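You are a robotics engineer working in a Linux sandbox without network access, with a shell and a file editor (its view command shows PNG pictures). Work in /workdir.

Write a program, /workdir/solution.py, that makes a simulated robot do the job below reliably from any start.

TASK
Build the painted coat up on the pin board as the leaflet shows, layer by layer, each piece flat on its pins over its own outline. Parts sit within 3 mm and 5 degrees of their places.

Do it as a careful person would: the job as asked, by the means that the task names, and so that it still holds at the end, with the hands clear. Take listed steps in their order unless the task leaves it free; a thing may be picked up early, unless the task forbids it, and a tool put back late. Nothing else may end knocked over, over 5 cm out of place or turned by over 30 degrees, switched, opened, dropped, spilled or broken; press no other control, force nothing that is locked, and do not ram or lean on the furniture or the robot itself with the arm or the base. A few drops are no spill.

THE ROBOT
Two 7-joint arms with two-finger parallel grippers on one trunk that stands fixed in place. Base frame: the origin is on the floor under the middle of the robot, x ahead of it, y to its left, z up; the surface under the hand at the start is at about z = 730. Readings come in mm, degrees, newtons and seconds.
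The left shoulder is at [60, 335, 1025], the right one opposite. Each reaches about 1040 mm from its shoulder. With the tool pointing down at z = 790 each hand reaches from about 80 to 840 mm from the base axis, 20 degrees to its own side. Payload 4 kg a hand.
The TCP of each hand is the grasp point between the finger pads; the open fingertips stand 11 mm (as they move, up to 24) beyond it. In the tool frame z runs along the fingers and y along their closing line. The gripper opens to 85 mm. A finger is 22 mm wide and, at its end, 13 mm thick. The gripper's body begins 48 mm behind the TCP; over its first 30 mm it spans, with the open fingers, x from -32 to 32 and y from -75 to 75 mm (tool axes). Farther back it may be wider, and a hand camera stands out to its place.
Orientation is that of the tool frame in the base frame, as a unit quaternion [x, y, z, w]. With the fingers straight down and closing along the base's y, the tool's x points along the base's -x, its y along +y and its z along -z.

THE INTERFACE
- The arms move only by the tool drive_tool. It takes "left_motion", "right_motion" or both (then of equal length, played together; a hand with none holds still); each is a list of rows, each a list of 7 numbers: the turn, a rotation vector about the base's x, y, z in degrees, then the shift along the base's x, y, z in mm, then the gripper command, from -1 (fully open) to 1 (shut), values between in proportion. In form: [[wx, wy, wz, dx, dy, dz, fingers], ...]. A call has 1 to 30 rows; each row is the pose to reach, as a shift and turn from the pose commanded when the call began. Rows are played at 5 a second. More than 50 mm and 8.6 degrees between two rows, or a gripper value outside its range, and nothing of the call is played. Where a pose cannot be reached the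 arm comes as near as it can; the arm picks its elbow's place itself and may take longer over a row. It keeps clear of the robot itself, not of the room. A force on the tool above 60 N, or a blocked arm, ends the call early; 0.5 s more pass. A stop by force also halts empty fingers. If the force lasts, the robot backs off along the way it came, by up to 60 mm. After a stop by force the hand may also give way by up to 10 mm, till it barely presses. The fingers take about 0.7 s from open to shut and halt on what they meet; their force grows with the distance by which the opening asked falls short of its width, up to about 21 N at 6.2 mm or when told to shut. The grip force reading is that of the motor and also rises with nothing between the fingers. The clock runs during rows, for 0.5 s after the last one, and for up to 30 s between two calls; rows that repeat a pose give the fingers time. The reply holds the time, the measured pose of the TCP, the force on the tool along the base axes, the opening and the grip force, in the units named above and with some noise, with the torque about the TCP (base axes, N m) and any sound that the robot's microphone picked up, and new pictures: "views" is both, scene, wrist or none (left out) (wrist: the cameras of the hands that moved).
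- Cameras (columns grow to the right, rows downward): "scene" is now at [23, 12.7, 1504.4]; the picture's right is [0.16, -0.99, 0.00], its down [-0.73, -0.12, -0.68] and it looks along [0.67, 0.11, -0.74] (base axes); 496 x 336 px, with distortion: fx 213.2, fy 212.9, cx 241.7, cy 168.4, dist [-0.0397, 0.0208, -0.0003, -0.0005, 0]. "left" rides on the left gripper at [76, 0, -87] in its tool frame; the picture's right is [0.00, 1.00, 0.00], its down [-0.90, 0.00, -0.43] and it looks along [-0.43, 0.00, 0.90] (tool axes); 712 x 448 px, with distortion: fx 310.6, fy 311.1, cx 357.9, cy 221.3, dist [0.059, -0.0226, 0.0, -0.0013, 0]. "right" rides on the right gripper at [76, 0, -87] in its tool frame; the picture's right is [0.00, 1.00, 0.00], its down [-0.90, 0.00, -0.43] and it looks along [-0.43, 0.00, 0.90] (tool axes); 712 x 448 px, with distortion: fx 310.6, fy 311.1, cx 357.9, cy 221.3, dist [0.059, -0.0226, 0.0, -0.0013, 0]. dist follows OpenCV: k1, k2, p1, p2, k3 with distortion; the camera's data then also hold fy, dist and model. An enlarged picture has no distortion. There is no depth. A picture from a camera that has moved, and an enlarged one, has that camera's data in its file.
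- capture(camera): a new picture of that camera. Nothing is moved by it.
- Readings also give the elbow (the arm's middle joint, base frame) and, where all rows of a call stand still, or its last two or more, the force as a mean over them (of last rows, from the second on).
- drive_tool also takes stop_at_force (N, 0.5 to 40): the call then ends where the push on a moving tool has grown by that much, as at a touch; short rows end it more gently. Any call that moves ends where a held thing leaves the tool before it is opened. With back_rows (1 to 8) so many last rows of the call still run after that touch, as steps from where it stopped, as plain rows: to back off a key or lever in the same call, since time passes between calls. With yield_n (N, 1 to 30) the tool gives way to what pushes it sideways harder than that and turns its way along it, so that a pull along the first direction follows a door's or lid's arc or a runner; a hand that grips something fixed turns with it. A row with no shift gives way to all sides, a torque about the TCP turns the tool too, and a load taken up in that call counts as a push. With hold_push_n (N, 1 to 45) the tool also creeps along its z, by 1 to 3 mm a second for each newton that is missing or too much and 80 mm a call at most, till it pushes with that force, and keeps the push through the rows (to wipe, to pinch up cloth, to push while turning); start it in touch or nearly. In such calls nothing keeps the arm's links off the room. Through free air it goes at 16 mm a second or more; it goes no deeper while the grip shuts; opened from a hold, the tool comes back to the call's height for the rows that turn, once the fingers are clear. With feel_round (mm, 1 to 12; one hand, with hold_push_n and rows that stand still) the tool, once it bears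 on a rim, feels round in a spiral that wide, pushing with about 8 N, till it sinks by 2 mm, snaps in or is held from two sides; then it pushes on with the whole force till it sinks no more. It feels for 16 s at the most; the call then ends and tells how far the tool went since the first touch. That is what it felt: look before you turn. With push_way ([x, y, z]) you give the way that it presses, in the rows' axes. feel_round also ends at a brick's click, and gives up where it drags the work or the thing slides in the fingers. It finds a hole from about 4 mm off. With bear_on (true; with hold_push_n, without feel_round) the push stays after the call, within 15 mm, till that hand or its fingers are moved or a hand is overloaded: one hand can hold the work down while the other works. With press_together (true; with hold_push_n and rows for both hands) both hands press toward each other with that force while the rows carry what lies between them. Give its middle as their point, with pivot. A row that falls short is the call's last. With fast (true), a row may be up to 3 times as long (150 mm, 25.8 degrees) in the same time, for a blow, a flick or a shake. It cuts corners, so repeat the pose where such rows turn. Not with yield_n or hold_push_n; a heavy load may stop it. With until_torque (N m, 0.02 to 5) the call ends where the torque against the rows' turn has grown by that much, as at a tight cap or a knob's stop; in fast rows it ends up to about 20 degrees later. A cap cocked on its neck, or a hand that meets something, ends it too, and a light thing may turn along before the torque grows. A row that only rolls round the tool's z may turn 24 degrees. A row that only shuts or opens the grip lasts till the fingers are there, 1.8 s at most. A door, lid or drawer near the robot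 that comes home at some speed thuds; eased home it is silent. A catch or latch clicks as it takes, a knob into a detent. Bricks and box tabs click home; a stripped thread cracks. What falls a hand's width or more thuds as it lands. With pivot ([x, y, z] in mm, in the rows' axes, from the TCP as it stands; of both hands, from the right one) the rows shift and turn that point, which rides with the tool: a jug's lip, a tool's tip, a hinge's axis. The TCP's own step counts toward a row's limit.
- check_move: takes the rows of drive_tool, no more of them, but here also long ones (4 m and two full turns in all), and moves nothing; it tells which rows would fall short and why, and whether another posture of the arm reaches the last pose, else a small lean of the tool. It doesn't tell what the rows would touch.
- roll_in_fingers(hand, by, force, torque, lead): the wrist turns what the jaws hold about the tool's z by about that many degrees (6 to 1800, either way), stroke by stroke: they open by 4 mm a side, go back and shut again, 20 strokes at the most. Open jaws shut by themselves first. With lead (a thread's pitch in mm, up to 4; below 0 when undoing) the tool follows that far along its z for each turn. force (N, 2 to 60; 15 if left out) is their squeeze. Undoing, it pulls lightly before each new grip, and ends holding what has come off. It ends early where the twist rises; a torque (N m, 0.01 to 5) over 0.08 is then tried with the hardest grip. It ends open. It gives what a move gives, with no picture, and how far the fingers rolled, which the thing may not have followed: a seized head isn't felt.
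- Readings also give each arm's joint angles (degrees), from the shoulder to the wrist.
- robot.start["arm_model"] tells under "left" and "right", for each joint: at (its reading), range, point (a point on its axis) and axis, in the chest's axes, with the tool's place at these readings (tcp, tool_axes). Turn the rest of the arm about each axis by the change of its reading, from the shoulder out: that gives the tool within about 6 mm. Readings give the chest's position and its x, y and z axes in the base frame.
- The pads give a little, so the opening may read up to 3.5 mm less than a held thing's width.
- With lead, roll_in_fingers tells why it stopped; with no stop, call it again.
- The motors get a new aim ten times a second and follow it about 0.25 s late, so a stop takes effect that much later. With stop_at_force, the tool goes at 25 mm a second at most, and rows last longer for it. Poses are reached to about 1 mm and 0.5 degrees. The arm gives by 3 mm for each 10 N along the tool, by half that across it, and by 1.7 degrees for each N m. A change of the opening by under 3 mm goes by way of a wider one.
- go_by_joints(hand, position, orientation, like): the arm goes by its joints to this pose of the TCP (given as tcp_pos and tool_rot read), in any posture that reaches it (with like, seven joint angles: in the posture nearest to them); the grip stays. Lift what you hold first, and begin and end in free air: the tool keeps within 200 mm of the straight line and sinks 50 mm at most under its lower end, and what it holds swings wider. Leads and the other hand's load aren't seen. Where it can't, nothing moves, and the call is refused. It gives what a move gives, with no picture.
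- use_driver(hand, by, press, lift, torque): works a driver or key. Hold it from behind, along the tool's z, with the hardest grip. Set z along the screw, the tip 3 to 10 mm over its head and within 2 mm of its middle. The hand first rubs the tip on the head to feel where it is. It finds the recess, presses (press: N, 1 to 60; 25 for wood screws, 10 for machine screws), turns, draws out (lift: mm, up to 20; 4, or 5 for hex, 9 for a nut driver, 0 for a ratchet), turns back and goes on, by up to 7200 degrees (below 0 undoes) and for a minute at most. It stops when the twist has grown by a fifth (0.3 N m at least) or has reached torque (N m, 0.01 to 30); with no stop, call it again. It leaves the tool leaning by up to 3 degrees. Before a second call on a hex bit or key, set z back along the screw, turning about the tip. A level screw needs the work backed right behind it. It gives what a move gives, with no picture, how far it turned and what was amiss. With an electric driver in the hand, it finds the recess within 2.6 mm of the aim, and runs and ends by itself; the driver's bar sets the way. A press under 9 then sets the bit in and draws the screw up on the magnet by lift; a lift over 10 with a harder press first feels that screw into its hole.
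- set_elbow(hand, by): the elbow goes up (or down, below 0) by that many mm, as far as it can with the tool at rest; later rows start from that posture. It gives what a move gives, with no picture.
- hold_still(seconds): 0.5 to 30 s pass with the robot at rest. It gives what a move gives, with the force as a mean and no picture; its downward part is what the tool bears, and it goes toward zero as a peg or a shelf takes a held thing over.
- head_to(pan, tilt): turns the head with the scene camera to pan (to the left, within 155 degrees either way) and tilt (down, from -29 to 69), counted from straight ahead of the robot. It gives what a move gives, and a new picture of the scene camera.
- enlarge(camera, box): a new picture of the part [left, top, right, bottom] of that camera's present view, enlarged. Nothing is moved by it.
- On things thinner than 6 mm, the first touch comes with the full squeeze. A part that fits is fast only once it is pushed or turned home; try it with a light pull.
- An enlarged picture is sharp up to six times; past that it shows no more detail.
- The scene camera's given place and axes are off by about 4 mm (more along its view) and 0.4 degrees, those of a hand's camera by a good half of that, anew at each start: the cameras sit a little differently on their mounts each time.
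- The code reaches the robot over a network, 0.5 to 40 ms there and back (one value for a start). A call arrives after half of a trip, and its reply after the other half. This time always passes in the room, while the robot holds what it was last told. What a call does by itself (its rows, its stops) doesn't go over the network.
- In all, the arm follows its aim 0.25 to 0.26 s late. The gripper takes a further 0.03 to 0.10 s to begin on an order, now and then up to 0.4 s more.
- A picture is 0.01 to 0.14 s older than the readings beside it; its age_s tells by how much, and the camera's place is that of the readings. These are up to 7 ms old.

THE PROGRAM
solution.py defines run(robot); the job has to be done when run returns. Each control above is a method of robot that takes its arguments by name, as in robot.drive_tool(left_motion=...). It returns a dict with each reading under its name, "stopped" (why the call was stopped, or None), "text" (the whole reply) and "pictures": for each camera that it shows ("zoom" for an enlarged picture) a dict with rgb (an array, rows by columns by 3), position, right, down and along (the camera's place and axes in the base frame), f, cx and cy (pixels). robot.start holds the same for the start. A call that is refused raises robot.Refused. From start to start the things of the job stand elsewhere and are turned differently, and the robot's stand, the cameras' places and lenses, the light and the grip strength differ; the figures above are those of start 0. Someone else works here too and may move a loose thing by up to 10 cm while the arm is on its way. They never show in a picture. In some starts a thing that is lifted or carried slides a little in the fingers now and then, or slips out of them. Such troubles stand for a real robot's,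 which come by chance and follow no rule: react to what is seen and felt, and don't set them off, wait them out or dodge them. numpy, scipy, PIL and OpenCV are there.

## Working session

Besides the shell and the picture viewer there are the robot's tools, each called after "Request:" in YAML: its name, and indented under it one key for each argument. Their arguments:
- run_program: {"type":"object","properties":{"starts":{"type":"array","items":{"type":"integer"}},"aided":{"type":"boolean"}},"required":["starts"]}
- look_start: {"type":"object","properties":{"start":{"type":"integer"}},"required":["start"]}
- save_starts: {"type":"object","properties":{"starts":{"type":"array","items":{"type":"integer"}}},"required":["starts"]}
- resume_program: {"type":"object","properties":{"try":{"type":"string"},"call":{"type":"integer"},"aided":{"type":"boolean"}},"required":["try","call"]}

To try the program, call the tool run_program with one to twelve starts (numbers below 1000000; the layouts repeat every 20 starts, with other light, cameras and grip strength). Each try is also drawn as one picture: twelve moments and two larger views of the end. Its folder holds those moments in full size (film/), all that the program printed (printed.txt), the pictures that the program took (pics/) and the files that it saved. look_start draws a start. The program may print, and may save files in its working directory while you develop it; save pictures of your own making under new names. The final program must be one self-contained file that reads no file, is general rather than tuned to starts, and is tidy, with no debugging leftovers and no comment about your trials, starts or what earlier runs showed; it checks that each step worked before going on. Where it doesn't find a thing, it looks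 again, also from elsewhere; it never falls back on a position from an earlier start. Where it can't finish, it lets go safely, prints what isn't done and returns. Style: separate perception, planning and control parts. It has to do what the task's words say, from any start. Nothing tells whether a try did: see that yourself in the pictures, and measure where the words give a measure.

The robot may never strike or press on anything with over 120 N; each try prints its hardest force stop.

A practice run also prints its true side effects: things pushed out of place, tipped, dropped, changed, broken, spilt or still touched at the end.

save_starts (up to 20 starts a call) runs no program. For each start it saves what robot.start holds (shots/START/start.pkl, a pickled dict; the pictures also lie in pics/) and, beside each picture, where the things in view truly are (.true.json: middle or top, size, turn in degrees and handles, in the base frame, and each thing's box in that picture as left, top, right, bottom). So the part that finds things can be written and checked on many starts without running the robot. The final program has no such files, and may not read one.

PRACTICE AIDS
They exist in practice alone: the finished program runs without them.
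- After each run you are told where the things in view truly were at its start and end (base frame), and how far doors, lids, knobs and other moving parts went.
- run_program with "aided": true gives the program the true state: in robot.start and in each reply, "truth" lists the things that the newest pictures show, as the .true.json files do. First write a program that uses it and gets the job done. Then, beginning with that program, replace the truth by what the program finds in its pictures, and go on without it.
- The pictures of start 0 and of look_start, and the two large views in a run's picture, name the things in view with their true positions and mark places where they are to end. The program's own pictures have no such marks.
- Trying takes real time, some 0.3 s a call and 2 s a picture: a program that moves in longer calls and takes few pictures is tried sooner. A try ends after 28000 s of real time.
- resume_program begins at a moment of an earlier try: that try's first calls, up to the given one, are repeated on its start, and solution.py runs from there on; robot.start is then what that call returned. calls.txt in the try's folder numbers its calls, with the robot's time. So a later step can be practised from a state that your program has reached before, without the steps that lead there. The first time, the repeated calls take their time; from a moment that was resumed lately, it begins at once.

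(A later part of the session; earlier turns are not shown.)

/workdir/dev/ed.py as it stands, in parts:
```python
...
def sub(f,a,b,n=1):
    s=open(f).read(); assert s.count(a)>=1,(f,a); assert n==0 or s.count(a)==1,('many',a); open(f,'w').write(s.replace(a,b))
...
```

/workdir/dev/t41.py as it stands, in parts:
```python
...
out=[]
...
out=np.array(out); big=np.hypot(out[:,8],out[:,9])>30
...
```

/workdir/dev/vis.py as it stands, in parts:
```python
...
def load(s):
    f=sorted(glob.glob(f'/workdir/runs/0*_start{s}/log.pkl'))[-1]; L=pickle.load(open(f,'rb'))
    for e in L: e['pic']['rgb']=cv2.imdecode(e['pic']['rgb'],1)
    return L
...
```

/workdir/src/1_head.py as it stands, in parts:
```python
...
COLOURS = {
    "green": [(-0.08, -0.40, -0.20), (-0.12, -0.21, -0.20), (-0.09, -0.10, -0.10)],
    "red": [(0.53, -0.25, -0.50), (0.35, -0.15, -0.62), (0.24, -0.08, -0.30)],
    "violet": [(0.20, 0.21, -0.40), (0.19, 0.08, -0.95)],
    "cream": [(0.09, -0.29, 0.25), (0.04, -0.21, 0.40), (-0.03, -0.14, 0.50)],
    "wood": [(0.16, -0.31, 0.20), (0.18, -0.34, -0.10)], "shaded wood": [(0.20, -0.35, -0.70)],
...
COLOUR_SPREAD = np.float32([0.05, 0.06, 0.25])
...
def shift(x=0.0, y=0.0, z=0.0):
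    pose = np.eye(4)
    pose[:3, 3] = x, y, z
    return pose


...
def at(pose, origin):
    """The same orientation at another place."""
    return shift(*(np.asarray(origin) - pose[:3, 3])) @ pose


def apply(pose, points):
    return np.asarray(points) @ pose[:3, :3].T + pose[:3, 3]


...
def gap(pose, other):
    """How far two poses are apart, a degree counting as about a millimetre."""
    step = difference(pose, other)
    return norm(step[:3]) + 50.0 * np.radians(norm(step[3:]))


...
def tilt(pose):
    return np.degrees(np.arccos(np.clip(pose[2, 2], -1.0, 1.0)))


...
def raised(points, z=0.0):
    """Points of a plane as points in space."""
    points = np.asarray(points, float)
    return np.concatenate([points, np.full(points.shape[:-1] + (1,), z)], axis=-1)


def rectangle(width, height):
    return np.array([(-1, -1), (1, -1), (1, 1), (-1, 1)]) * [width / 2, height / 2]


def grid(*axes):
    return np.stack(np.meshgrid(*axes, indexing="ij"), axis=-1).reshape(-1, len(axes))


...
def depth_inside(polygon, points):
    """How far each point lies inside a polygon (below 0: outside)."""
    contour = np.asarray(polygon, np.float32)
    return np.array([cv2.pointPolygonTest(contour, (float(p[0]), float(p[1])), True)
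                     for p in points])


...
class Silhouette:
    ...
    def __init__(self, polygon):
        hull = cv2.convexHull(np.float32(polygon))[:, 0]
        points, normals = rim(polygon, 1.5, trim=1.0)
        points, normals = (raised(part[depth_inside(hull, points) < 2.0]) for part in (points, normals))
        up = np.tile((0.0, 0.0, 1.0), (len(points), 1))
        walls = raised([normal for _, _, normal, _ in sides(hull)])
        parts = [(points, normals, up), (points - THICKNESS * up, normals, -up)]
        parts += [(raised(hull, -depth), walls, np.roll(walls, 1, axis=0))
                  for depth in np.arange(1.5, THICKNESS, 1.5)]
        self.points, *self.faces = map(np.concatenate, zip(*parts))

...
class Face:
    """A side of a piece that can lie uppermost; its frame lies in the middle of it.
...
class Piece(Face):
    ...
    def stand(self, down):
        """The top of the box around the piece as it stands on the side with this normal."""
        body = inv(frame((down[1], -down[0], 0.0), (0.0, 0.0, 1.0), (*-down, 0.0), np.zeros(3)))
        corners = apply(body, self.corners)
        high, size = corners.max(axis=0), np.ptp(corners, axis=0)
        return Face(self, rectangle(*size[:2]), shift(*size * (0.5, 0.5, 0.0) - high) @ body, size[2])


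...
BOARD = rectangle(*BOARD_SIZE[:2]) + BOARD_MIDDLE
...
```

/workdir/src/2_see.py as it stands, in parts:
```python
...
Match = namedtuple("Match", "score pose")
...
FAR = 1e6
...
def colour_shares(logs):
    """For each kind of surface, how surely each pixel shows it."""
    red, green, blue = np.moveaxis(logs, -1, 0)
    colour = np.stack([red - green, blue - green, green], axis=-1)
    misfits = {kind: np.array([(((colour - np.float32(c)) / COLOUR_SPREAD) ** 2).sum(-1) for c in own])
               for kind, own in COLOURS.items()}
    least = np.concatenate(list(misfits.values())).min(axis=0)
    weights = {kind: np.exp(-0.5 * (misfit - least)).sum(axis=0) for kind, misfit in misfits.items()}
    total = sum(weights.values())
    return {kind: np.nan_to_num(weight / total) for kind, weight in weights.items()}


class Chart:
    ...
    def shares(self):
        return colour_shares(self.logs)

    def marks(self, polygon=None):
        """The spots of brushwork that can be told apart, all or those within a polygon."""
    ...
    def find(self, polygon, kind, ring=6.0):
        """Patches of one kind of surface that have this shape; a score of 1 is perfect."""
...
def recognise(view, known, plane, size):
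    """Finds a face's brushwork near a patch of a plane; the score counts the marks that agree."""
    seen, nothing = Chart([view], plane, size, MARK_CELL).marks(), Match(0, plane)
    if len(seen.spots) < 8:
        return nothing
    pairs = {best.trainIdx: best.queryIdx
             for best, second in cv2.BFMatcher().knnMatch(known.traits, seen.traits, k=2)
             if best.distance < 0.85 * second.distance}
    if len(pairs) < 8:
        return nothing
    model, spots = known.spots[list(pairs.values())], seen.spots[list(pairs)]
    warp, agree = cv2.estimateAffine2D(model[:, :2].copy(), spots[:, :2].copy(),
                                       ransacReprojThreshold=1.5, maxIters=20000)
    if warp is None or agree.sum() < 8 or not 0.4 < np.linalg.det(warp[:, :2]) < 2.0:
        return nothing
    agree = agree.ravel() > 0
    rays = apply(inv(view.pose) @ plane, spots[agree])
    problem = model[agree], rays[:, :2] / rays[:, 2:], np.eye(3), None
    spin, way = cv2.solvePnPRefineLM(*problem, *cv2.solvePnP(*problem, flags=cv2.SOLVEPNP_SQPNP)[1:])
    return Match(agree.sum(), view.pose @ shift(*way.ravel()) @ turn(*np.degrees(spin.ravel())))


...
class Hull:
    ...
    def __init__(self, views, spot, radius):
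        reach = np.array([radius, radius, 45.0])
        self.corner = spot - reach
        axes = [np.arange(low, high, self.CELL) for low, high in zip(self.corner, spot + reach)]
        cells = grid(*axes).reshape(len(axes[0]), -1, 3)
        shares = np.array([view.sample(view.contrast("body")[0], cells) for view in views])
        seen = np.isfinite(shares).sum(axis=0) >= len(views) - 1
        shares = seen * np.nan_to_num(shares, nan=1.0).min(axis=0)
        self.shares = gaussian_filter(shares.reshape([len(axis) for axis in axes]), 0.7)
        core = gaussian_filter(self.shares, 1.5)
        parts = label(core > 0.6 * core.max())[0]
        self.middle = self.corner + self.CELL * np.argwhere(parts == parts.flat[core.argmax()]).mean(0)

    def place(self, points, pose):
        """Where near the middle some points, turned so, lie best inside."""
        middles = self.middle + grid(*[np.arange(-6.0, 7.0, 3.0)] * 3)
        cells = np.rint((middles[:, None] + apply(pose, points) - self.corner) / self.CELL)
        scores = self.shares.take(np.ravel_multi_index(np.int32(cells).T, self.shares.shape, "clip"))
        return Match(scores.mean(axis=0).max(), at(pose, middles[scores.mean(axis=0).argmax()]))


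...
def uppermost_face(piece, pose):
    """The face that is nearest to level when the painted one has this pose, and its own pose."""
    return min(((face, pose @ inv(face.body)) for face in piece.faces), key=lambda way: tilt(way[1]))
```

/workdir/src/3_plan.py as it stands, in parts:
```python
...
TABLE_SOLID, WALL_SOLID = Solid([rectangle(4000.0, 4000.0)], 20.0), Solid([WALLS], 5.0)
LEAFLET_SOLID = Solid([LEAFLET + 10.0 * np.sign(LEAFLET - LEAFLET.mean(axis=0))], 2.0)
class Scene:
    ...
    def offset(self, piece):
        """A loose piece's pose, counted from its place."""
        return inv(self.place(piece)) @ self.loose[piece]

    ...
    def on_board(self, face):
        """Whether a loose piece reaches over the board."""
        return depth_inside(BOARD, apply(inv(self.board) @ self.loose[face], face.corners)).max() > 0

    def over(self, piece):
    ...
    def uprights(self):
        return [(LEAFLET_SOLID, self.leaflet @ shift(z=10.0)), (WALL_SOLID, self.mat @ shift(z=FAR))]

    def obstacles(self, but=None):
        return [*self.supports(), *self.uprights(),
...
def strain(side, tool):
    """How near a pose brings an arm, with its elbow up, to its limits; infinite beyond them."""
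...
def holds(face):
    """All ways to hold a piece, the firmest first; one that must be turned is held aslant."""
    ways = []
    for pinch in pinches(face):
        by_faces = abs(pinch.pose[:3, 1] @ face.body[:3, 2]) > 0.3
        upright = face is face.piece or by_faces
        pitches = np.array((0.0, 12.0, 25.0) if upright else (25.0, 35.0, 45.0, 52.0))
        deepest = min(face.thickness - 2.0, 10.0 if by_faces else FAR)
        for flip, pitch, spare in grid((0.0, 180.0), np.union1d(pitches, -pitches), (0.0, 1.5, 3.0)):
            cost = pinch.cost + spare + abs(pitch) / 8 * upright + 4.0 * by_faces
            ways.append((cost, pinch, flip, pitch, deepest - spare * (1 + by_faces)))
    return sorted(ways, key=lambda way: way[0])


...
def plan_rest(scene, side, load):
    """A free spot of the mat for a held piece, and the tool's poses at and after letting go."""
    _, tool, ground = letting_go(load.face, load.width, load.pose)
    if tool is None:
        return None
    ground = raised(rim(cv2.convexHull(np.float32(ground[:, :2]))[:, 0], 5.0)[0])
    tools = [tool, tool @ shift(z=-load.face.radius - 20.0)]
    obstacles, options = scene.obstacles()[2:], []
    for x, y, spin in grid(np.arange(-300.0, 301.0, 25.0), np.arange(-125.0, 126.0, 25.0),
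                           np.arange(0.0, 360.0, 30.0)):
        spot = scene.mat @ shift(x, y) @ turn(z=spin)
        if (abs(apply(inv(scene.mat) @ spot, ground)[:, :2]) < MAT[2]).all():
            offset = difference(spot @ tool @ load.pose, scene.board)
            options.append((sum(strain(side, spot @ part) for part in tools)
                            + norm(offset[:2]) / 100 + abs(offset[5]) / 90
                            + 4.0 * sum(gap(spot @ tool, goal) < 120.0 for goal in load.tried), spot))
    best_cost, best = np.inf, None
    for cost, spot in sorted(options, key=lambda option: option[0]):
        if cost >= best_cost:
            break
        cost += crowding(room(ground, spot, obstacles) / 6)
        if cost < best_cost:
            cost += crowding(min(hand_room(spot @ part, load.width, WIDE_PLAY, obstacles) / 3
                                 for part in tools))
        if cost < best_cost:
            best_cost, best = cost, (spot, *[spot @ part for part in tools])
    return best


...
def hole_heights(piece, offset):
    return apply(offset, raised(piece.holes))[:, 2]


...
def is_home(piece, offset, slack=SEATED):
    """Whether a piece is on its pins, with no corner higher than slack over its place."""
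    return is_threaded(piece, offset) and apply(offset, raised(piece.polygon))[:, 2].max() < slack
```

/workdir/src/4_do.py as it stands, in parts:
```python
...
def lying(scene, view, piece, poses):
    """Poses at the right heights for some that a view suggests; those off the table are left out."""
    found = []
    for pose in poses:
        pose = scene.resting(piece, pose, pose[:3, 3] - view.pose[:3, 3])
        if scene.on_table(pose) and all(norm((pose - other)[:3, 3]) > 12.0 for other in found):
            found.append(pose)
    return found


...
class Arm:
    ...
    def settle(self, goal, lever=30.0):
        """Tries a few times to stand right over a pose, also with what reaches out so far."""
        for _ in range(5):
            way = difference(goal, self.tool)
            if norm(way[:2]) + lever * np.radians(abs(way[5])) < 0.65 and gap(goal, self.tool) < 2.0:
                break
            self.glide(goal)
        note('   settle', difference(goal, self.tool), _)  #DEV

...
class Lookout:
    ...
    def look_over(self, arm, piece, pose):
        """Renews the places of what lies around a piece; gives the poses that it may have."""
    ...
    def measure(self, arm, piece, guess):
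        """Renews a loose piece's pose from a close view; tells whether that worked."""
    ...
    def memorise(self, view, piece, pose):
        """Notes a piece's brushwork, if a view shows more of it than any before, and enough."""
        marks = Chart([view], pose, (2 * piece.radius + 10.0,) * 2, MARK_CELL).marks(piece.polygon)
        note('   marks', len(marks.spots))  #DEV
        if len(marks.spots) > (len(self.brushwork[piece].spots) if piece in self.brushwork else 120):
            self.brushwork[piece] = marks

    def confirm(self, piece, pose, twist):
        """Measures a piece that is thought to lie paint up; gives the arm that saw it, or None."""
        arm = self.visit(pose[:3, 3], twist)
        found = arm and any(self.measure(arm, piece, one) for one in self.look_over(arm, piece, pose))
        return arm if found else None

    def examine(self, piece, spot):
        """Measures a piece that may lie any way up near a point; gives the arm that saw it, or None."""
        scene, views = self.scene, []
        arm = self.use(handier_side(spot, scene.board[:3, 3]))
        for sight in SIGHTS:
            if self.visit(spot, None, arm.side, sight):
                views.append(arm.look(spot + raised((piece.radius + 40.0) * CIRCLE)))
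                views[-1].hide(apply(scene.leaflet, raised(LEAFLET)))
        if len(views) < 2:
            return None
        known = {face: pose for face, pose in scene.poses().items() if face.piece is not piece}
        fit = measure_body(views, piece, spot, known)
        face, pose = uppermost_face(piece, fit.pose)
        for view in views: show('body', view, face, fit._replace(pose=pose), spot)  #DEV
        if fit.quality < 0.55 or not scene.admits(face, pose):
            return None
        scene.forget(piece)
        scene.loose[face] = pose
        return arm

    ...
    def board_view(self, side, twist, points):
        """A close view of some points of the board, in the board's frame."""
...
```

```bash
cd /workdir && sed -n 400,809p src/4_do.py
```

```text
        """
        scene, arm = self.scene, self.visit(spot, twist)
        if arm is None:
            return []
        view = arm.look()
        view.hide(apply(scene.leaflet, raised(LEAFLET)))
        low, guesses = at(scene.mat, (*spot[:2], scene.mat[2, 3] + THICKNESS)), []
        if piece in self.brushwork:
            match = recognise(view, self.brushwork[piece], low, (520.0, 440.0))
            note('scan by brushwork', spot, match.score, match.pose[:3, 3], tilt(match.pose))  #DEV
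            guesses += [match.pose] if match.score else []
        for other, pose in scene.poses().items():
            if other.piece.paint == "cream":
                view.hide_piece(other, pose)
        bare = lying(scene, view, piece, bare_patches(Chart([view], low, (560.0, 440.0), 1.5)))
        for other, pose in scene.poses().items():
            if other.piece.paint == piece.paint:
                view.hide_piece(other, pose)
        charts = [Chart([view], low, (560.0, 440.0), 1.5),
                  Chart([view], scene.board @ shift(z=33.0), (260.0, 320.0), 1.5)]
        matches = sorted((match for chart in charts for match in chart.find(piece.polygon, piece.paint)
                          if match.score > 0.2), key=score, reverse=True)
        fits = []
        for guess in guesses + lying(scene, view, piece, [pose for _, pose in matches])[:3]:
            close = arm.look(around(piece, guess, 30.0))
            fit = self.gauge(close, piece, guess)
            show('lead', close, piece, fit)  #DEV
            if is_genuine(close, piece, fit) and scene.admits(piece, fit.pose):
                fits.append(fit)
        note('scan', spot, [pose[:3, 3].round() for pose in bare])  #DEV
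        return ([(piece, fit.pose) for fit in sorted(fits, key=quality, reverse=True)[:2]]
                + [(piece.faces[1], pose) for pose in bare[:3]])

    def leads(self, piece, twist):
        """The faces and poses that a piece may have; it looks ever farther for them."""
        scene = self.scene
        for face, pose in scene.leads(piece):
            yield face, pose
            yield from self.scan(piece, pose[:3, 3], twist)
        self.survey()
        yield from scene.leads(piece)
        for spot in apply(scene.mat, raised(SEARCH_SPOTS)):
            yield from self.scan(piece, spot, twist)

    def locate(self, piece, twist):
        """Finds and measures a piece and its neighbours; gives the arm that saw it."""
        scene, examined = self.scene, []
        for face, pose in self.leads(piece, twist):
            if face is piece:
                arm = self.confirm(piece, pose, twist)
            elif all(norm(pose[:3, 3] - spot) > 15.0 for spot in examined):
                examined.append(pose[:3, 3])
                arm = self.examine(piece, pose[:3, 3])
            else:
                continue
            if arm:
                for other in neighbours(scene, scene.uppermost(piece)):
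                    if other is other.piece:
                        self.measure(arm, other, scene.loose[other])
                return arm
            scene.forget(piece)
        raise Lost("it was not found")

    def in_hand(self, arm):
        """Measures anew how a piece lies in the hand."""
        load = arm.load
        guess = arm.tool @ load.pose
        view = arm.look(around(load.face, guess, 10.0))
        free = measure_held(view, load.face, guess, arm.tool)
        if free.quality < SURE and load.face in self.brushwork:
            free = max(free, measure_brushwork(view, load.face, self.brushwork[load.face], guess),
                       key=quality)
        fit = steadied(view, load.face, free, arm.tool @ load.anchor)
        show('in_hand', view, load.face, fit, difference(fit.pose, guess), arm.opening, 'SLID' * (fit is free))  #DEV
        if fit.quality < 0.4:
            raise Trouble("it was not seen in the hand")
        load.pose = inv(arm.tool) @ fit.pose
        if fit is free:
            load.anchor = load.pose

    def on_pins(self, arm):
        """Measures anew how a piece lies in the hand, given that it is on its pins."""
        load, piece = arm.load, arm.load.face
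        place = self.scene.place(piece)
        view = arm.look(around(piece, arm.tool @ load.pose, 10.0))
        fit = measure_pinned([view], piece, place)
        show('on_pins', view, piece, fit, difference(fit.pose, place))  #DEV
        if fit.quality > 0.5:
            load.pose = load.anchor = inv(arm.tool) @ fit.pose

    def board_view(self, side, twist, points):
        """A close view of some points of the board, in the board's frame."""
        scene = self.scene
        arm = self.visit(scene.board[:3, 3], twist, side)
        if arm is None:
            raise Trouble("there is no place to look at the board from")
        self.sight_board(arm)
        view = arm.look(apply(scene.board, points))
        view.pose = inv(scene.board) @ view.pose
        return view

    def inspect(self, side, piece):
        """Measures how a piece sits on its pins, from more sides if it doesn't look to be home."""
        scene, views = self.scene, []
        for twist in (None, 90.0, 270.0, 180.0):
            views.append(self.board_view(side, twist, around(piece, piece.place, 12.0)))
            for upper in scene.over(piece):
                views[-1].hide_piece(upper, upper.place)
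            fit = max((measure_placed(some, piece) for some in (views, views[-1:])),
                      key=lambda fit: fit.quality > 0.5)
            show('placed', views[-1], piece, fit, difference(fit.pose, piece.place), distance(piece, fit.pose, piece.place))  #DEV
            if fit.quality > 0.5 and (is_home(piece, inv(piece.place) @ fit.pose) or len(views) > 2):
                scene.loose[piece] = scene.board @ fit.pose
                return
        scene.forget(piece)
        raise Trouble("it was not seen on its pins")

    def review(self):
        """Looks the coat over, and counts as loose what isn't seen in its place."""
        scene = self.scene
        views = [self.board_view(None, twist, raised(BOARD, 20.0)) for twist in (90.0, 180.0, 270.0)]
        for piece in sorted(scene.built, key=PIECES.index, reverse=True):
            fit = measure_placed(views, piece)
            for view in views: show('review', view, piece, fit, distance(piece, fit.pose, piece.place))  #DEV
            if fit.quality < 0.4 or not is_home(piece, inv(piece.place) @ fit.pose):
                scene.built.remove(piece)
                scene.loose[piece] = scene.board @ fit.pose
            for view in views:
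                view.hide_piece(piece, fit.pose)
        return True


class Builder:
    """Brings the pieces to their places."""

    def __init__(self, robot):
        self.lookout = Lookout(robot)
        self.scene, self.arms = self.lookout.scene, self.lookout.arms
        self.tried = defaultdict(list)
        self.twists = defaultdict(lambda: cycle((180.0, 90.0, 270.0)))
        self.disturbed = False  # whether something was taken off the coat since it was looked over

    def pick(self, face, grasp):
        """Takes a loose piece, and gives the arm that holds it."""
        scene, arm = self.scene, self.lookout.use(grasp.side)
        note('grasp', grasp.side, grasp.width, grasp.play, grasp.cost, stance(grasp.side, scene.loose[face] @ grasp.tool), stance(grasp.side, scene.place(face.piece) @ grasp.tool))  #DEV
        arm.asked = grasp.width + 2 * grasp.play
        expected = scene.loose[face]
        self.tried[face].append(grasp.tool)
        arm.hover(scene, shift(z=20.0) @ expected @ grasp.tool)
        if face is face.piece and (not self.lookout.measure(arm, face, expected)
                                   or distance(face, scene.loose[face], expected) > 6.0):
            raise Trouble("it was not where it had been seen")
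        self.disturbed |= scene.on_board(face)
        goal = scene.loose[face] @ grasp.tool
        above = shift(z=face.thickness + 5.0) @ goal
        if not arm.glide(above, 4.0, guard=5.0):
            raise Trouble("the hand met something above it")
        arm.settle(above)
        if not arm.glide(goal, 1.5, guard=4.0) and gap(goal, arm.tool) > 3.0:
            raise Trouble("a finger met something beside it")
        note('   at grasp', difference(goal, arm.tool), arm.opening)  #DEV
        arm.grip(grasp.width - 10.0)
        note('   gripped', grasp.width, arm.opening)  #DEV
        arm.load = Load(face, grasp.width, inv(arm.tool) @ scene.loose[face])
        try:
            if not arm.holds() or arm.opening > grasp.width + 2.5:
                raise Trouble("the fingers missed it")
            if face is face.piece:
                self.lookout.in_hand(arm)
        except Trouble:
            arm.release(grasp.play + 1.0)
            raise
        escape = plan_escape(scene, face)
        del scene.loose[face]
        if escape[:2, 3].any():
            note('   escape', escape[:2, 3])  #DEV
            arm.glide(shift(z=0.5) @ escape @ arm.tool, 2.0, guard=3.0)
        arm.rise(scene)
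        return arm

    def lay_down(self, arm):
        """Puts what a hand holds on a free part of the mat, painted side up."""
        scene, piece = self.scene, arm.load.face.piece
        plan = plan_rest(scene, arm.side, arm.load)
        if plan is None:
            raise Trouble("there is no room to lay it down")
        spot, goal, away = plan
        note('lay_down', spot[:3, 3], stance(arm.side, goal), 'slant', np.degrees(np.arccos(np.clip(((goal @ arm.load.pose)[:3, :3] @ arm.load.face.body[:3, 2])[2], -1, 1))), 'drop', apply(goal @ arm.load.pose, arm.load.face.corners)[:, 2].min() - spot[2, 3])  #DEV
        arm.load.tried.append(goal)
        arm.hover(scene, goal)
        arm.glide(shift(z=0.5) @ goal, 4.0, guard=4.0)
        scene.loose[piece] = spot @ shift(z=THICKNESS)
        arm.release(WIDE_PLAY)
        arm.glide(away, 6.0)
        arm.rise(scene)

    def offset(self, arm):
        """A held piece's pose, counted from its place."""
        return inv(self.scene.place(arm.load.face)) @ arm.tool @ arm.load.pose

    def over(self, arm, height=0.0, move=np.eye(4)):
        """The tool pose that holds a piece over its place."""
        return self.scene.place(arm.load.face) @ move @ shift(z=height) @ inv(arm.load.pose)

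    def sight(self, arm):
        self.lookout.in_hand(arm)
        self.lookout.sight_board(arm)

    def probe(self, arm, entry):
        """Moves a piece about on the tips of its pins; tells whether it sank past them."""
        piece = arm.load.face
        for moves in plan_probes(piece, entry):
            arm.press([self.over(arm, move=move) for move in moves], LIGHT_PUSH)
            note('      probe', difference(self.offset(arm), np.eye(4)))  #DEV
            if next_entry(piece, self.offset(arm)) < entry:
                arm.press([arm.tool], LIGHT_PUSH)
                arm.sink(LIGHT_PUSH)
                return True
        return False

    def thread(self, arm):
        """Brings a held piece onto all of its pins."""
        load, piece = arm.load, arm.load.face
        entry = piece.entries.max()
        arm.hover(self.scene, self.over(arm))
        self.sight(arm)
        arm.glide(lifted(self.scene, self.over(arm), arm.cargo()))
        if not arm.glide(self.over(arm, entry + 3.0), 3.0, guard=5.0):
            raise Trouble("it met something above its pins")
        for _ in range(4):
            self.sight(arm)
            arm.settle(self.over(arm, entry + 2.5), piece.radius)
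            note('   ready', entry, hole_error(piece, self.offset(arm)))  #DEV
            arm.sink(LIGHT_PUSH)
            while entry := next_entry(piece, self.offset(arm)):
                note('   STALL', piece.name, _, entry, hole_heights(piece, self.offset(arm)).max())  #DEV
                if not self.probe(arm, entry):
                    break
            else:
                return
            error = hole_heights(piece, self.offset(arm)).max() - (entry - 0.4)
            if abs(error) < 2.5:
                load.anchor = inv(arm.tool) @ shift(z=-error) @ arm.tool @ load.pose
            arm.glide(self.over(arm, entry + 2.5), 1.0)
        raise Trouble("it would not go on its pins")

    def seat(self, arm):
        """Eases a threaded piece down to the layer below, and lets go."""
        piece = arm.load.face
        for _ in range(2):
            note('   DOWN', piece.name, _, difference(self.offset(arm), np.eye(4)))  #DEV
            if hole_heights(piece, self.offset(arm)).max() < 1.5:
                break
            self.lookout.on_pins(arm)
            arm.press([self.over(arm, move=shift(*0.6 * spot)) for spot in CIRCLE], FIRM_PUSH)
            arm.sink(FIRM_PUSH)
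        arm.release(RELEASE_PLAY)
        self.scene.loose[piece] = self.scene.place(piece)
        arm.rise(self.scene)

    def press_home(self, piece):
        """Pushes a piece onto its pins and down with shut fingers; tells whether it felt to be home."""
        scene, offset = self.scene, self.scene.offset(piece)
        middle = np.average(piece.holes, axis=0, weights=np.maximum(hole_heights(piece, offset), 2.0))
        for lift in (1.0, PIN_TIP + 0.8):  # beside the pins if there is room, else on their tips
            poses = [pose @ shift(z=lift) for pose in (scene.loose[piece], scene.place(piece))]
            if push := plan_push(scene, piece, poses, middle):
                break
        else:
            raise Trouble("there is no room to press it down")
        arm, home = self.bear_on(push, FIRM_PUSH), push.tools[-1]
        if entry := next_entry(piece, offset):
            top = arm.tool[2, 3]
            for moves in [[np.eye(4)] * 4, *plan_probes(piece, entry)]:
                arm.press([poses[1] @ move @ inv(poses[1]) @ home for move in moves], LIGHT_PUSH)
                note('      slide', difference(arm.tool, home))  #DEV
                if arm.tool[2, 3] < top - 2.5:
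                    break
            arm.sink(FIRM_PUSH)
        height = arm.tool[2, 3] - home[2, 3]
        note('   pressed', height + 1)  #DEV
        arm.rise(scene)
        return height < 0.5

    def drag(self, face, push):
        """Slides a piece along under shut fingers."""
        note('drag', push.side, difference(push.tools[-1], push.tools[0]))  #DEV
        arm = self.bear_on(push, DRAG_PUSH)
        arm.press(push.tools[1:] + push.tools[-1:] * 2, DRAG_PUSH)
        self.scene.loose[face] = push.tools[-1] @ inv(push.tools[0]) @ self.scene.loose[face]
        arm.rise(self.scene)

    def bear_on(self, push, force):
        arm = self.lookout.use(push.side)
        arm.asked = 0.0
        arm.hover(self.scene, push.tools[0])
        arm.glide(shift(z=5.0) @ push.tools[0], 4.0, guard=4.0)
        arm.sink(force)
        return arm

    def move_aside(self, face):
        """Brings a piece, or else one that is in its way, to where it is easier to take."""
        for other in [face, *neighbours(self.scene, face)]:
            if grasp := plan_grasp(self.scene, other, SHOULDERS, None, self.tried[other]):
                return self.lay_down(self.pick(other, grasp))
            if push := plan_drag(self.scene, other):
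                return self.drag(other, push)
        raise Trouble("there is no room to take it")

    def advance(self, piece):
        """Takes a piece a step further; tells whether it is in its place."""
        scene = self.scene
        if scene.over(piece):
            return self.finish(None, piece)
        arm = self.lookout.locate(piece, next(self.twists[piece]))
        if piece not in scene.loose:
            self.move_aside(scene.uppermost(piece))
            return False
        if not is_threaded(piece, scene.offset(piece)):
            grasp = (plan_grasp(scene, piece, [arm.side], scene.place(piece), self.tried[piece])
                     or plan_grasp(scene, piece, SHOULDERS, scene.place(piece), self.tried[piece]))
            if grasp is None:
                self.move_aside(piece)
                return False
            arm = self.pick(piece, grasp)
            self.thread(arm)
            self.seat(arm)
        return self.finish(arm.side, piece)

    def finish(self, side, piece):
        """Checks a piece on its pins and presses it home if need be; tells whether it sits."""
        scene, slack = self.scene, SEATED
        for _ in range(3):
            self.lookout.inspect(side, piece)
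            if is_home(piece, scene.offset(piece), slack):
                del scene.loose[piece]
                scene.built.append(piece)
                return True
            if hole_error(piece, scene.offset(piece)) > 10.0:
                break
            if self.press_home(piece):
                slack = 4.0  # touch tells heights better than a picture does
        return False

    def recover(self):
        """Brings both hands up, empty."""
        scene = self.scene
        for arm in self.arms.values():
            if arm.load and not arm.holds():
                face, pose, arm.load = arm.load.face, arm.tool @ arm.load.pose, None
                scene.loose[face] = scene.resting(face, pose, (0.0, 0.0, -1.0))
            if not arm.parked:
                arm.rise(scene)
        if self.lookout.board_lost and scene.mat is not None:
            self.lookout.survey()
        for arm in self.arms.values():
            if arm.load:
                self.lay_down(self.lookout.use(arm.side))

    def withdraw(self):
        self.lookout.use(None)
        return True

    def persist(self, name, step, attempts):
        """Repeats a step, each time with free hands, until it tells that it is done."""
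        searches = 0
        for _ in range(attempts):
            note('=====', name, _)  #DEV
            try:
                self.recover()
                if step():
                    return True
            except Exception as trouble:  # whatever went wrong, the next attempt looks anew
                print(f"{name}: {trouble}")
                note('TROUBLE', name, trouble, '' if isinstance(trouble, Trouble) else traceback.format_exc())  #DEV
                searches += isinstance(trouble, Lost)
            if searches == SEARCHES:
                break
        return False

    def build(self, piece, attempts):
        return self.persist(piece.name, partial(self.advance, piece), attempts)

    def mend(self):
        """Looks the coat over and brings back what has left its place."""
        built, self.disturbed = list(self.scene.built), False
        if not self.persist("look-over", self.lookout.review, SEARCHES):
            print("The coat could not be looked over.")
        for piece in self.scene.wanting():
            if piece in built:
                self.build(piece, SEARCHES)

    def work(self):
        scene = self.scene
        if self.persist("board", self.lookout.prepare, SEARCHES):
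            for piece in PIECES:
                if not self.build(piece, ATTEMPTS):
                    break
                if self.disturbed or piece is PIECES[-1]:
                    self.mend()
        self.persist("hands", self.withdraw, SEARCHES)
        if scene.wanting():
            print("Not done:", ", ".join(piece.name for piece in scene.wanting()))
        else:
            print("The coat is built.")


def run(robot):
    Builder(robot).work()
```

```bash
cd /workdir && cp -r src bak/src_032 && cat dev/ed.py dev/mk.sh && cat > dev/e33.py <<'EOF'
from ed import *
sub(H, """        points, normals = (raised(part[depth_inside(hull, points) < 2.0]) for part in (points, normals))
""", """        outer = depth_inside(hull, points) < 2.0
        points, normals = raised(points[outer]), raised(normals[outer])
""")
sub(H, """        return Face(self, rectangle(*size[:2]), shift(*size * (0.5, 0.5, 0.0) - high) @ body, size[2])
""", """        body = shift(*size * (0.5, 0.5, 0.0) - high) @ body
        return Face(self, rectangle(*size[:2]), body, size[2])
""")
sub(S, """    misfits = {kind: np.array([(((colour - np.float32(c)) / COLOUR_SPREAD) ** 2).sum(-1) for c in own])
               for kind, own in COLOURS.items()}
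""", """    misfits = {kind: np.array([(((colour - shade) / COLOUR_SPREAD) ** 2).sum(axis=-1)
                               for shade in np.float32(shades)])
               for kind, shades in COLOURS.items()}
""")
sub(S, """    weights = {kind: np.exp(-0.5 * (misfit - least)).sum(axis=0) for kind, misfit in misfits.items()}
""", """    weights = {kind: np.exp(-0.5 * (misfits[kind] - least)).sum(axis=0) for kind in COLOURS}
""")
sub(S, """    spin, way = cv2.solvePnPRefineLM(*problem, *cv2.solvePnP(*problem, flags=cv2.SOLVEPNP_SQPNP)[1:])
""", """    _, spin, way = cv2.solvePnP(*problem, flags=cv2.SOLVEPNP_SQPNP)
    spin, way = cv2.solvePnPRefineLM(*problem, spin, way)
""")
sub(S, """        self.middle = self.corner + self.CELL * np.argwhere(parts == parts.flat[core.argmax()]).mean(0)
""", """        densest = np.argwhere(parts == parts.flat[core.argmax()])
        self.middle = self.corner + self.CELL * densest.mean(axis=0)
""")
sub(S, """        scores = self.shares.take(np.ravel_multi_index(np.int32(cells).T, self.shares.shape, "clip"))
        return Match(scores.mean(axis=0).max(), at(pose, middles[scores.mean(axis=0).argmax()]))
""", """        indices = np.ravel_multi_index(np.int32(cells).T, self.shares.shape, "clip")
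        scores = self.shares.take(indices).mean(axis=0)
        return Match(scores.max(), at(pose, middles[scores.argmax()]))
""")
sub(S, """    return min(((face, pose @ inv(face.body)) for face in piece.faces), key=lambda way: tilt(way[1]))
""", """    ways = [(face, pose @ inv(face.body)) for face in piece.faces]
    return min(ways, key=lambda way: tilt(way[1]))
""")
sub(P, """        return depth_inside(BOARD, apply(inv(self.board) @ self.loose[face], face.corners)).max() > 0
""", """        corners = apply(inv(self.board) @ self.loose[face], face.corners)
        return depth_inside(BOARD, corners).max() > 0
""")
sub(P, """        return [(LEAFLET_SOLID, self.leaflet @ shift(z=10.0)), (WALL_SOLID, self.mat @ shift(z=FAR))]
""", """        return [(LEAFLET_SOLID, self.leaflet @ shift(z=10.0)),
                (WALL_SOLID, self.mat @ shift(z=FAR))]
""")
sub(P, """        pitches = np.array((0.0, 12.0, 25.0) if upright else (25.0, 35.0, 45.0, 52.0))
""", """        leans = np.array((0.0, 12.0, 25.0) if upright else (25.0, 35.0, 45.0, 52.0))
        pitches = np.union1d(leans, -leans)
""")
sub(P, "grid((0.0, 180.0), np.union1d(pitches, -pitches), (0.0, 1.5, 3.0))", "grid((0.0, 180.0), pitches, (0.0, 1.5, 3.0))")
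sub(P, """            options.append((sum(strain(side, spot @ part) for part in tools)
                            + norm(offset[:2]) / 100 + abs(offset[5]) / 90
                            + 4.0 * sum(gap(spot @ tool, goal) < 120.0 for goal in load.tried), spot))
""", """            effort = sum(strain(side, spot @ part) for part in tools)
            failures = sum(gap(spot @ tool, goal) < 120.0 for goal in load.tried)
            cost = effort + norm(offset[:2]) / 100 + abs(offset[5]) / 90 + 4.0 * failures
            options.append((cost, spot))
""")
sub(D, '"""Poses at the right heights for some that a view suggests; those off the table are left out."""',
       '"""The poses that a view suggests, at their right heights, less those off the table."""')
sub(D, """            if norm(way[:2]) + lever * np.radians(abs(way[5])) < 0.65 and gap(goal, self.tool) < 2.0:
""", """            sideways = norm(way[:2]) + lever * np.radians(abs(way[5]))
            if sideways < 0.65 and gap(goal, self.tool) < 2.0:
""")
sub(D, """        if len(marks.spots) > (len(self.brushwork[piece].spots) if piece in self.brushwork else 120):
""", """        known = self.brushwork.get(piece)
        if len(marks.spots) > (len(known.spots) if known else 120):
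""")
sub(D, """        found = arm and any(self.measure(arm, piece, one) for one in self.look_over(arm, piece, pose))
        return arm if found else None
""", """        guesses = self.look_over(arm, piece, pose) if arm else []
        return arm if any(self.measure(arm, piece, guess) for guess in guesses) else None
""")
sub(D, '"""Measures a piece that may lie any way up near a point; gives the arm that saw it, or None."""',
       '"""Measures a piece that lies any way up near a point; gives the arm that saw it, or None."""')
sub(D, """        matches = sorted((match for chart in charts for match in chart.find(piece.polygon, piece.paint)
                          if match.score > 0.2), key=score, reverse=True)
        fits = []
        for guess in guesses + lying(scene, view, piece, [pose for _, pose in matches])[:3]:
""", """        matches = [match for chart in charts for match in chart.find(piece.polygon, piece.paint)]
        poses = [pose for value, pose in sorted(matches, key=score, reverse=True) if value > 0.2]
        fits = []
        for guess in guesses + lying(scene, view, piece, poses)[:3]:
""")
sub(D, """            if fit.quality > 0.5 and (is_home(piece, inv(piece.place) @ fit.pose) or len(views) > 2):
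""", """            home = is_home(piece, inv(piece.place) @ fit.pose)
            if fit.quality > 0.5 and (home or len(views) > 2):
""")
sub(D, """        views = [self.board_view(None, twist, raised(BOARD, 20.0)) for twist in (90.0, 180.0, 270.0)]
""", """        views = [self.board_view(None, twist, raised(BOARD, 20.0))
                 for twist in (90.0, 180.0, 270.0)]
""")
sub(D, '"""Pushes a piece onto its pins and down with shut fingers; tells whether it felt to be home."""',
       '"""Pushes a piece onto its pins and down with shut fingers; tells whether it felt home."""')
sub(D, """        middle = np.average(piece.holes, axis=0, weights=np.maximum(hole_heights(piece, offset), 2.0))
""", """        heights = np.maximum(hole_heights(piece, offset), 2.0)
        middle = np.average(piece.holes, axis=0, weights=heights)
""")
EOF
cd dev && python e33.py && cd .. && dev/mk.sh final && python dev/lint.py
```

```text
H,S,P,D='/workdir/src/1_head.py','/workdir/src/2_see.py','/workdir/src/3_plan.py','/workdir/src/4_do.py'
def sub(f,a,b,n=1):
    s=open(f).read(); assert s.count(a)>=1,(f,a); assert n==0 or s.count(a)==1,('many',a); open(f,'w').write(s.replace(a,b))
def swap(f,start,end,new):
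    """replaces from the text start up to (not including) the text end"""
    s=open(f).read(); assert s.count(start)==1,(start,s.count(start)); i=s.index(start); j=s.index(end,i+len(start)) if end else len(s); open(f,'w').write(s[:i]+new+s[j:])
#!/bin/bash
cd /workdir
if [ "$1" = final ]; then cat src/[0-9]_*.py | grep -v '#DEV$' > solution.py; else cat src/[0-9]_*.py dev/tail.py | sed "s/@DROP@/${1:-0}/;s/@FLIP@/${2:-0}/;s/@ASKEW@/${3:-0}/" > solution.py; fi
python -c "import ast;ast.parse(open('solution.py').read())" && wc -l solution.py
2173 solution.py
1760 101 """Measures a piece that lies any way up near a point; gives the arm that saw it, or None."""
unused ['_', 'run']
undefined []
```

```bash
cd /workdir && sed -i 's/"""Measures a piece that lies any way up near a point; gives the arm that saw it, or None."""/"""Measures a piece, any way up, near a point; gives the arm that saw it, or None."""/' src/4_do.py && dev/mk.sh final && python dev/lint.py && dev/mk.sh && cat dev/tail.py && cat dev/lg.sh
```

```text
2173 solution.py
unused ['_', 'run']
undefined []
2327 solution.py


# ---- development only ----
import pickle, time, traceback
np.set_printoptions(precision=2, suppress=True, linewidth=220)
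import sys
REC = []; VIEWS = []
COUNT = [0]
LOG = []
def note(*a):
    if not LOG: LOG.append(open('log.txt', 'w', buffering=1))
    print('[%d]' % len(REC), *[round(float(x), 2) if isinstance(x, (float, np.floating)) else x for x in a], file=LOG[0])
def show(tag, view, piece, fit, *a):
    COUNT[0] += 1
    note('  ', tag, '#%d' % COUNT[0], (piece.piece.name + (['', ' BACK'] + [' EDGE%d' % k for k in range(9)])[piece.piece.faces.index(piece)]) if piece else '', 'q %.2f seen %.2f' % (fit.quality, fit.seen), fit.pose[:3, 3], 'tilt %.1f' % tilt(fit.pose), *a)
    L = sys._getframe(1).f_locals
    VIEWS.append(dict(n=COUNT[0], tag=tag, pic=view.pic, pose=view.pose, tint=np.log(view.rgb[0, 0] + 4.) - view.logs[0, 0], hidden=cv2.imencode('.png', np.uint8(view.hidden > 1e5))[1], piece=piece and piece.piece.name, face=piece and piece.piece.faces.index(piece), fit=fit.pose, q=fit.quality, guess=L.get('guess', L.get('place'))))
    im = view.rgb.copy(); im[view.hidden > 1e5] = im[view.hidden > 1e5] * 0.6
    P = fit.pose @ piece.body if piece else fit.pose; O = BOARD_OUTLINE if not piece else piece.outline if piece is piece.piece else piece.piece.silhouette
    for u in view.pixels(apply(P, np.concatenate([e.seen_from(apply(inv(P), view.pose[:3, 3]))[0] for e in O]))):
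        if abs(u).max() < 5000: cv2.circle(im, (int(round(u[0] * 4)), int(round(u[1] * 4))), 4, (0, 0, 255), -1, cv2.LINE_AA, 2)
    cv2.imwrite('v%03d_%s.jpg' % (COUNT[0], tag), im[..., ::-1])
class Rec:
    def __init__(s, r): s.r = r; s.start = r.start; s.Refused = r.Refused
    def __getattr__(s, n):
        def f(**k):
            rep = getattr(s.r, n)(**k); e = dict(rep)
            e['pictures'] = {c: dict(p, rgb=cv2.imencode('.png', p['rgb'], [cv2.IMWRITE_PNG_COMPRESSION, 1])[1]) for c, p in (rep.get('pictures') or {}).items()}
            REC.append((n, k, e))
            for l in rep['text'].split('\n'):
                if 'reach' in l or 'sound' in l.lower() or 'heard' in l.lower(): note('   TEXT', l[:200])
            return rep
        return f
_run = run
def run(robot):
    t0 = time.process_time()
    try: _run(Rec(robot))
    except Exception: print(traceback.format_exc())
    print('calls', len(REC), 'pictures', sum(bool(e['pictures']) for _, _, e in REC), 'cpu', round(time.process_time() - t0), 't', [e['t'] for _, _, e in REC if 't' in e][-1:])
    pickle.dump(VIEWS, open('views.pkl', 'wb'))
    pickle.dump((dict(robot.start), REC), open('rec.pkl', 'wb'))

DROP = @DROP@
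if DROP:
    _thread = Builder.thread; _done = defaultdict(int); ATTEMPTS += 4
    def thread(self, arm):
        piece = arm.load.face
        if _done[piece] < (1 if DROP == 1 else DROP.get(piece.name, 0)):
            _done[piece] += 1; rng = np.random.default_rng(int(abs(arm.tool[0, 3]) * 100))
            tools = plan_route(self.scene, arm.side, arm.stance(), lifted(self.scene, self.over(arm), arm.cargo()), arm.cargo())
            far = rng.uniform(0, 170); k = min(i for i, t in enumerate(tools) if norm(t[:2, 3] - tools[-1][:2, 3]) <= far)
            arm.aim = arm.tool
            if k > 1: arm.drive(tools[:max(k - 4, 1)])
            rest = (tools + tools[-1:] * 8)[max(k - 4, 1):][:12]
            g = lambda w: 1 - 2 * w / 85
            rows = [[*np.roll(difference(t, arm.aim), 3).tolist(), g(arm.load.width + 5) if 2 <= i < 7 else g(arm.asked)] for i, t in enumerate(rest)]
            e = arm.robot.drive_tool(**{arm.side + '_motion': rows}); arm.read(e); arm.aim = arm.tool if e['stopped'] else rest[-1]
            arm.load = None; arm.grip(arm.asked)
            note('DROPPED', piece.name, far)
            raise Trouble('dropped for a test')
        _thread(self, arm)
    Builder.thread = thread

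FLIP = @FLIP@
if FLIP:
    _advance = Builder.advance; _flipped = set()
    def advance(self, piece):
        if piece.name in FLIP and piece not in _flipped:
            scene = self.scene
            self.lookout.locate(piece, 180.0)
            fake = Face(piece, piece.polygon, shift(z=-THICKNESS) @ turn(y=180.0)); fake.corners = piece.corners
            SOLIDS[fake] = SOLIDS[piece]; _flipped.add(piece)
            scene.loose[fake] = scene.loose.pop(piece)
            g = plan_grasp(scene, fake, SHOULDERS)
            if g:
                self.lay_down(self.pick(fake, g)); scene.forget(piece)
                raise Trouble('flipped for a test')
            scene.forget(piece)
        return _advance(self, piece)
    Builder.advance = advance

ASKEW = @ASKEW@
if ASKEW:
    _thread2, _seat2 = Builder.thread, Builder.seat; _askew = set()
    def thread2(self, arm):
        piece = arm.load.face
        if piece.name in ASKEW and piece not in _askew:
            _askew.add(piece); entry = piece.entries.max()
            arm.hover(self.scene, self.over(arm)); self.sight(arm)
            arm.glide(lifted(self.scene, self.over(arm), arm.cargo()))
            arm.glide(self.over(arm, entry + 3.0), 3.0, guard=5.0); self.sight(arm)
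            if piece.entries.min() < entry:
                arm.settle(self.over(arm, entry + 2.5), piece.radius)
                arm.press([arm.aim] * 4, LIGHT_PUSH)
                if next_entry(piece, self.offset(arm)) == entry: self.probe(arm, entry)
                pivot = piece.holes[piece.entries == entry].mean(0); low = piece.entries.min()
                arm.glide(self.over(arm, low + 2.5), 1.0)
                arm.glide(self.over(arm, low + 2.5, shift(*pivot) @ turn(z=ASKEW[piece.name]) @ shift(*-pivot)), 1.0)
            else:
                arm.glide(self.over(arm, entry + 1.5, shift(ASKEW[piece.name], 1.0)), 1.0)
            note('ASKEW', piece.name, difference(self.offset(arm), np.eye(4)))
            arm.release(RELEASE_PLAY); self.scene.loose[piece] = self.scene.place(piece); arm.rise(self.scene)
            if piece.name in ASKEW.get('blind', ()):
                del self.scene.loose[piece]; self.scene.built.append(piece); self.disturbed = False; raise Blind()
            if piece.name in ASKEW.get('silent', ()): raise Silent()
            raise Trouble('askew for a test')
        _thread2(self, arm)
    class Blind(BaseException): pass
    class Silent(BaseException): pass
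    _advance2 = Builder.advance
    def advance2(self, piece):
        try: return _advance2(self, piece)
        except Blind: return True
        except Silent: return self.finish(None, piece)
    Builder.thread, Builder.advance = thread2, advance2
#!/bin/bash
# summary of logs
for d in /workdir/runs/$1*; do echo "## $(basename $d)"; grep -E "${2:-TROUBLE|STALL|SLID|stopped|TEXT}" $d/log.txt | cut -c1-${3:-170}; done
```

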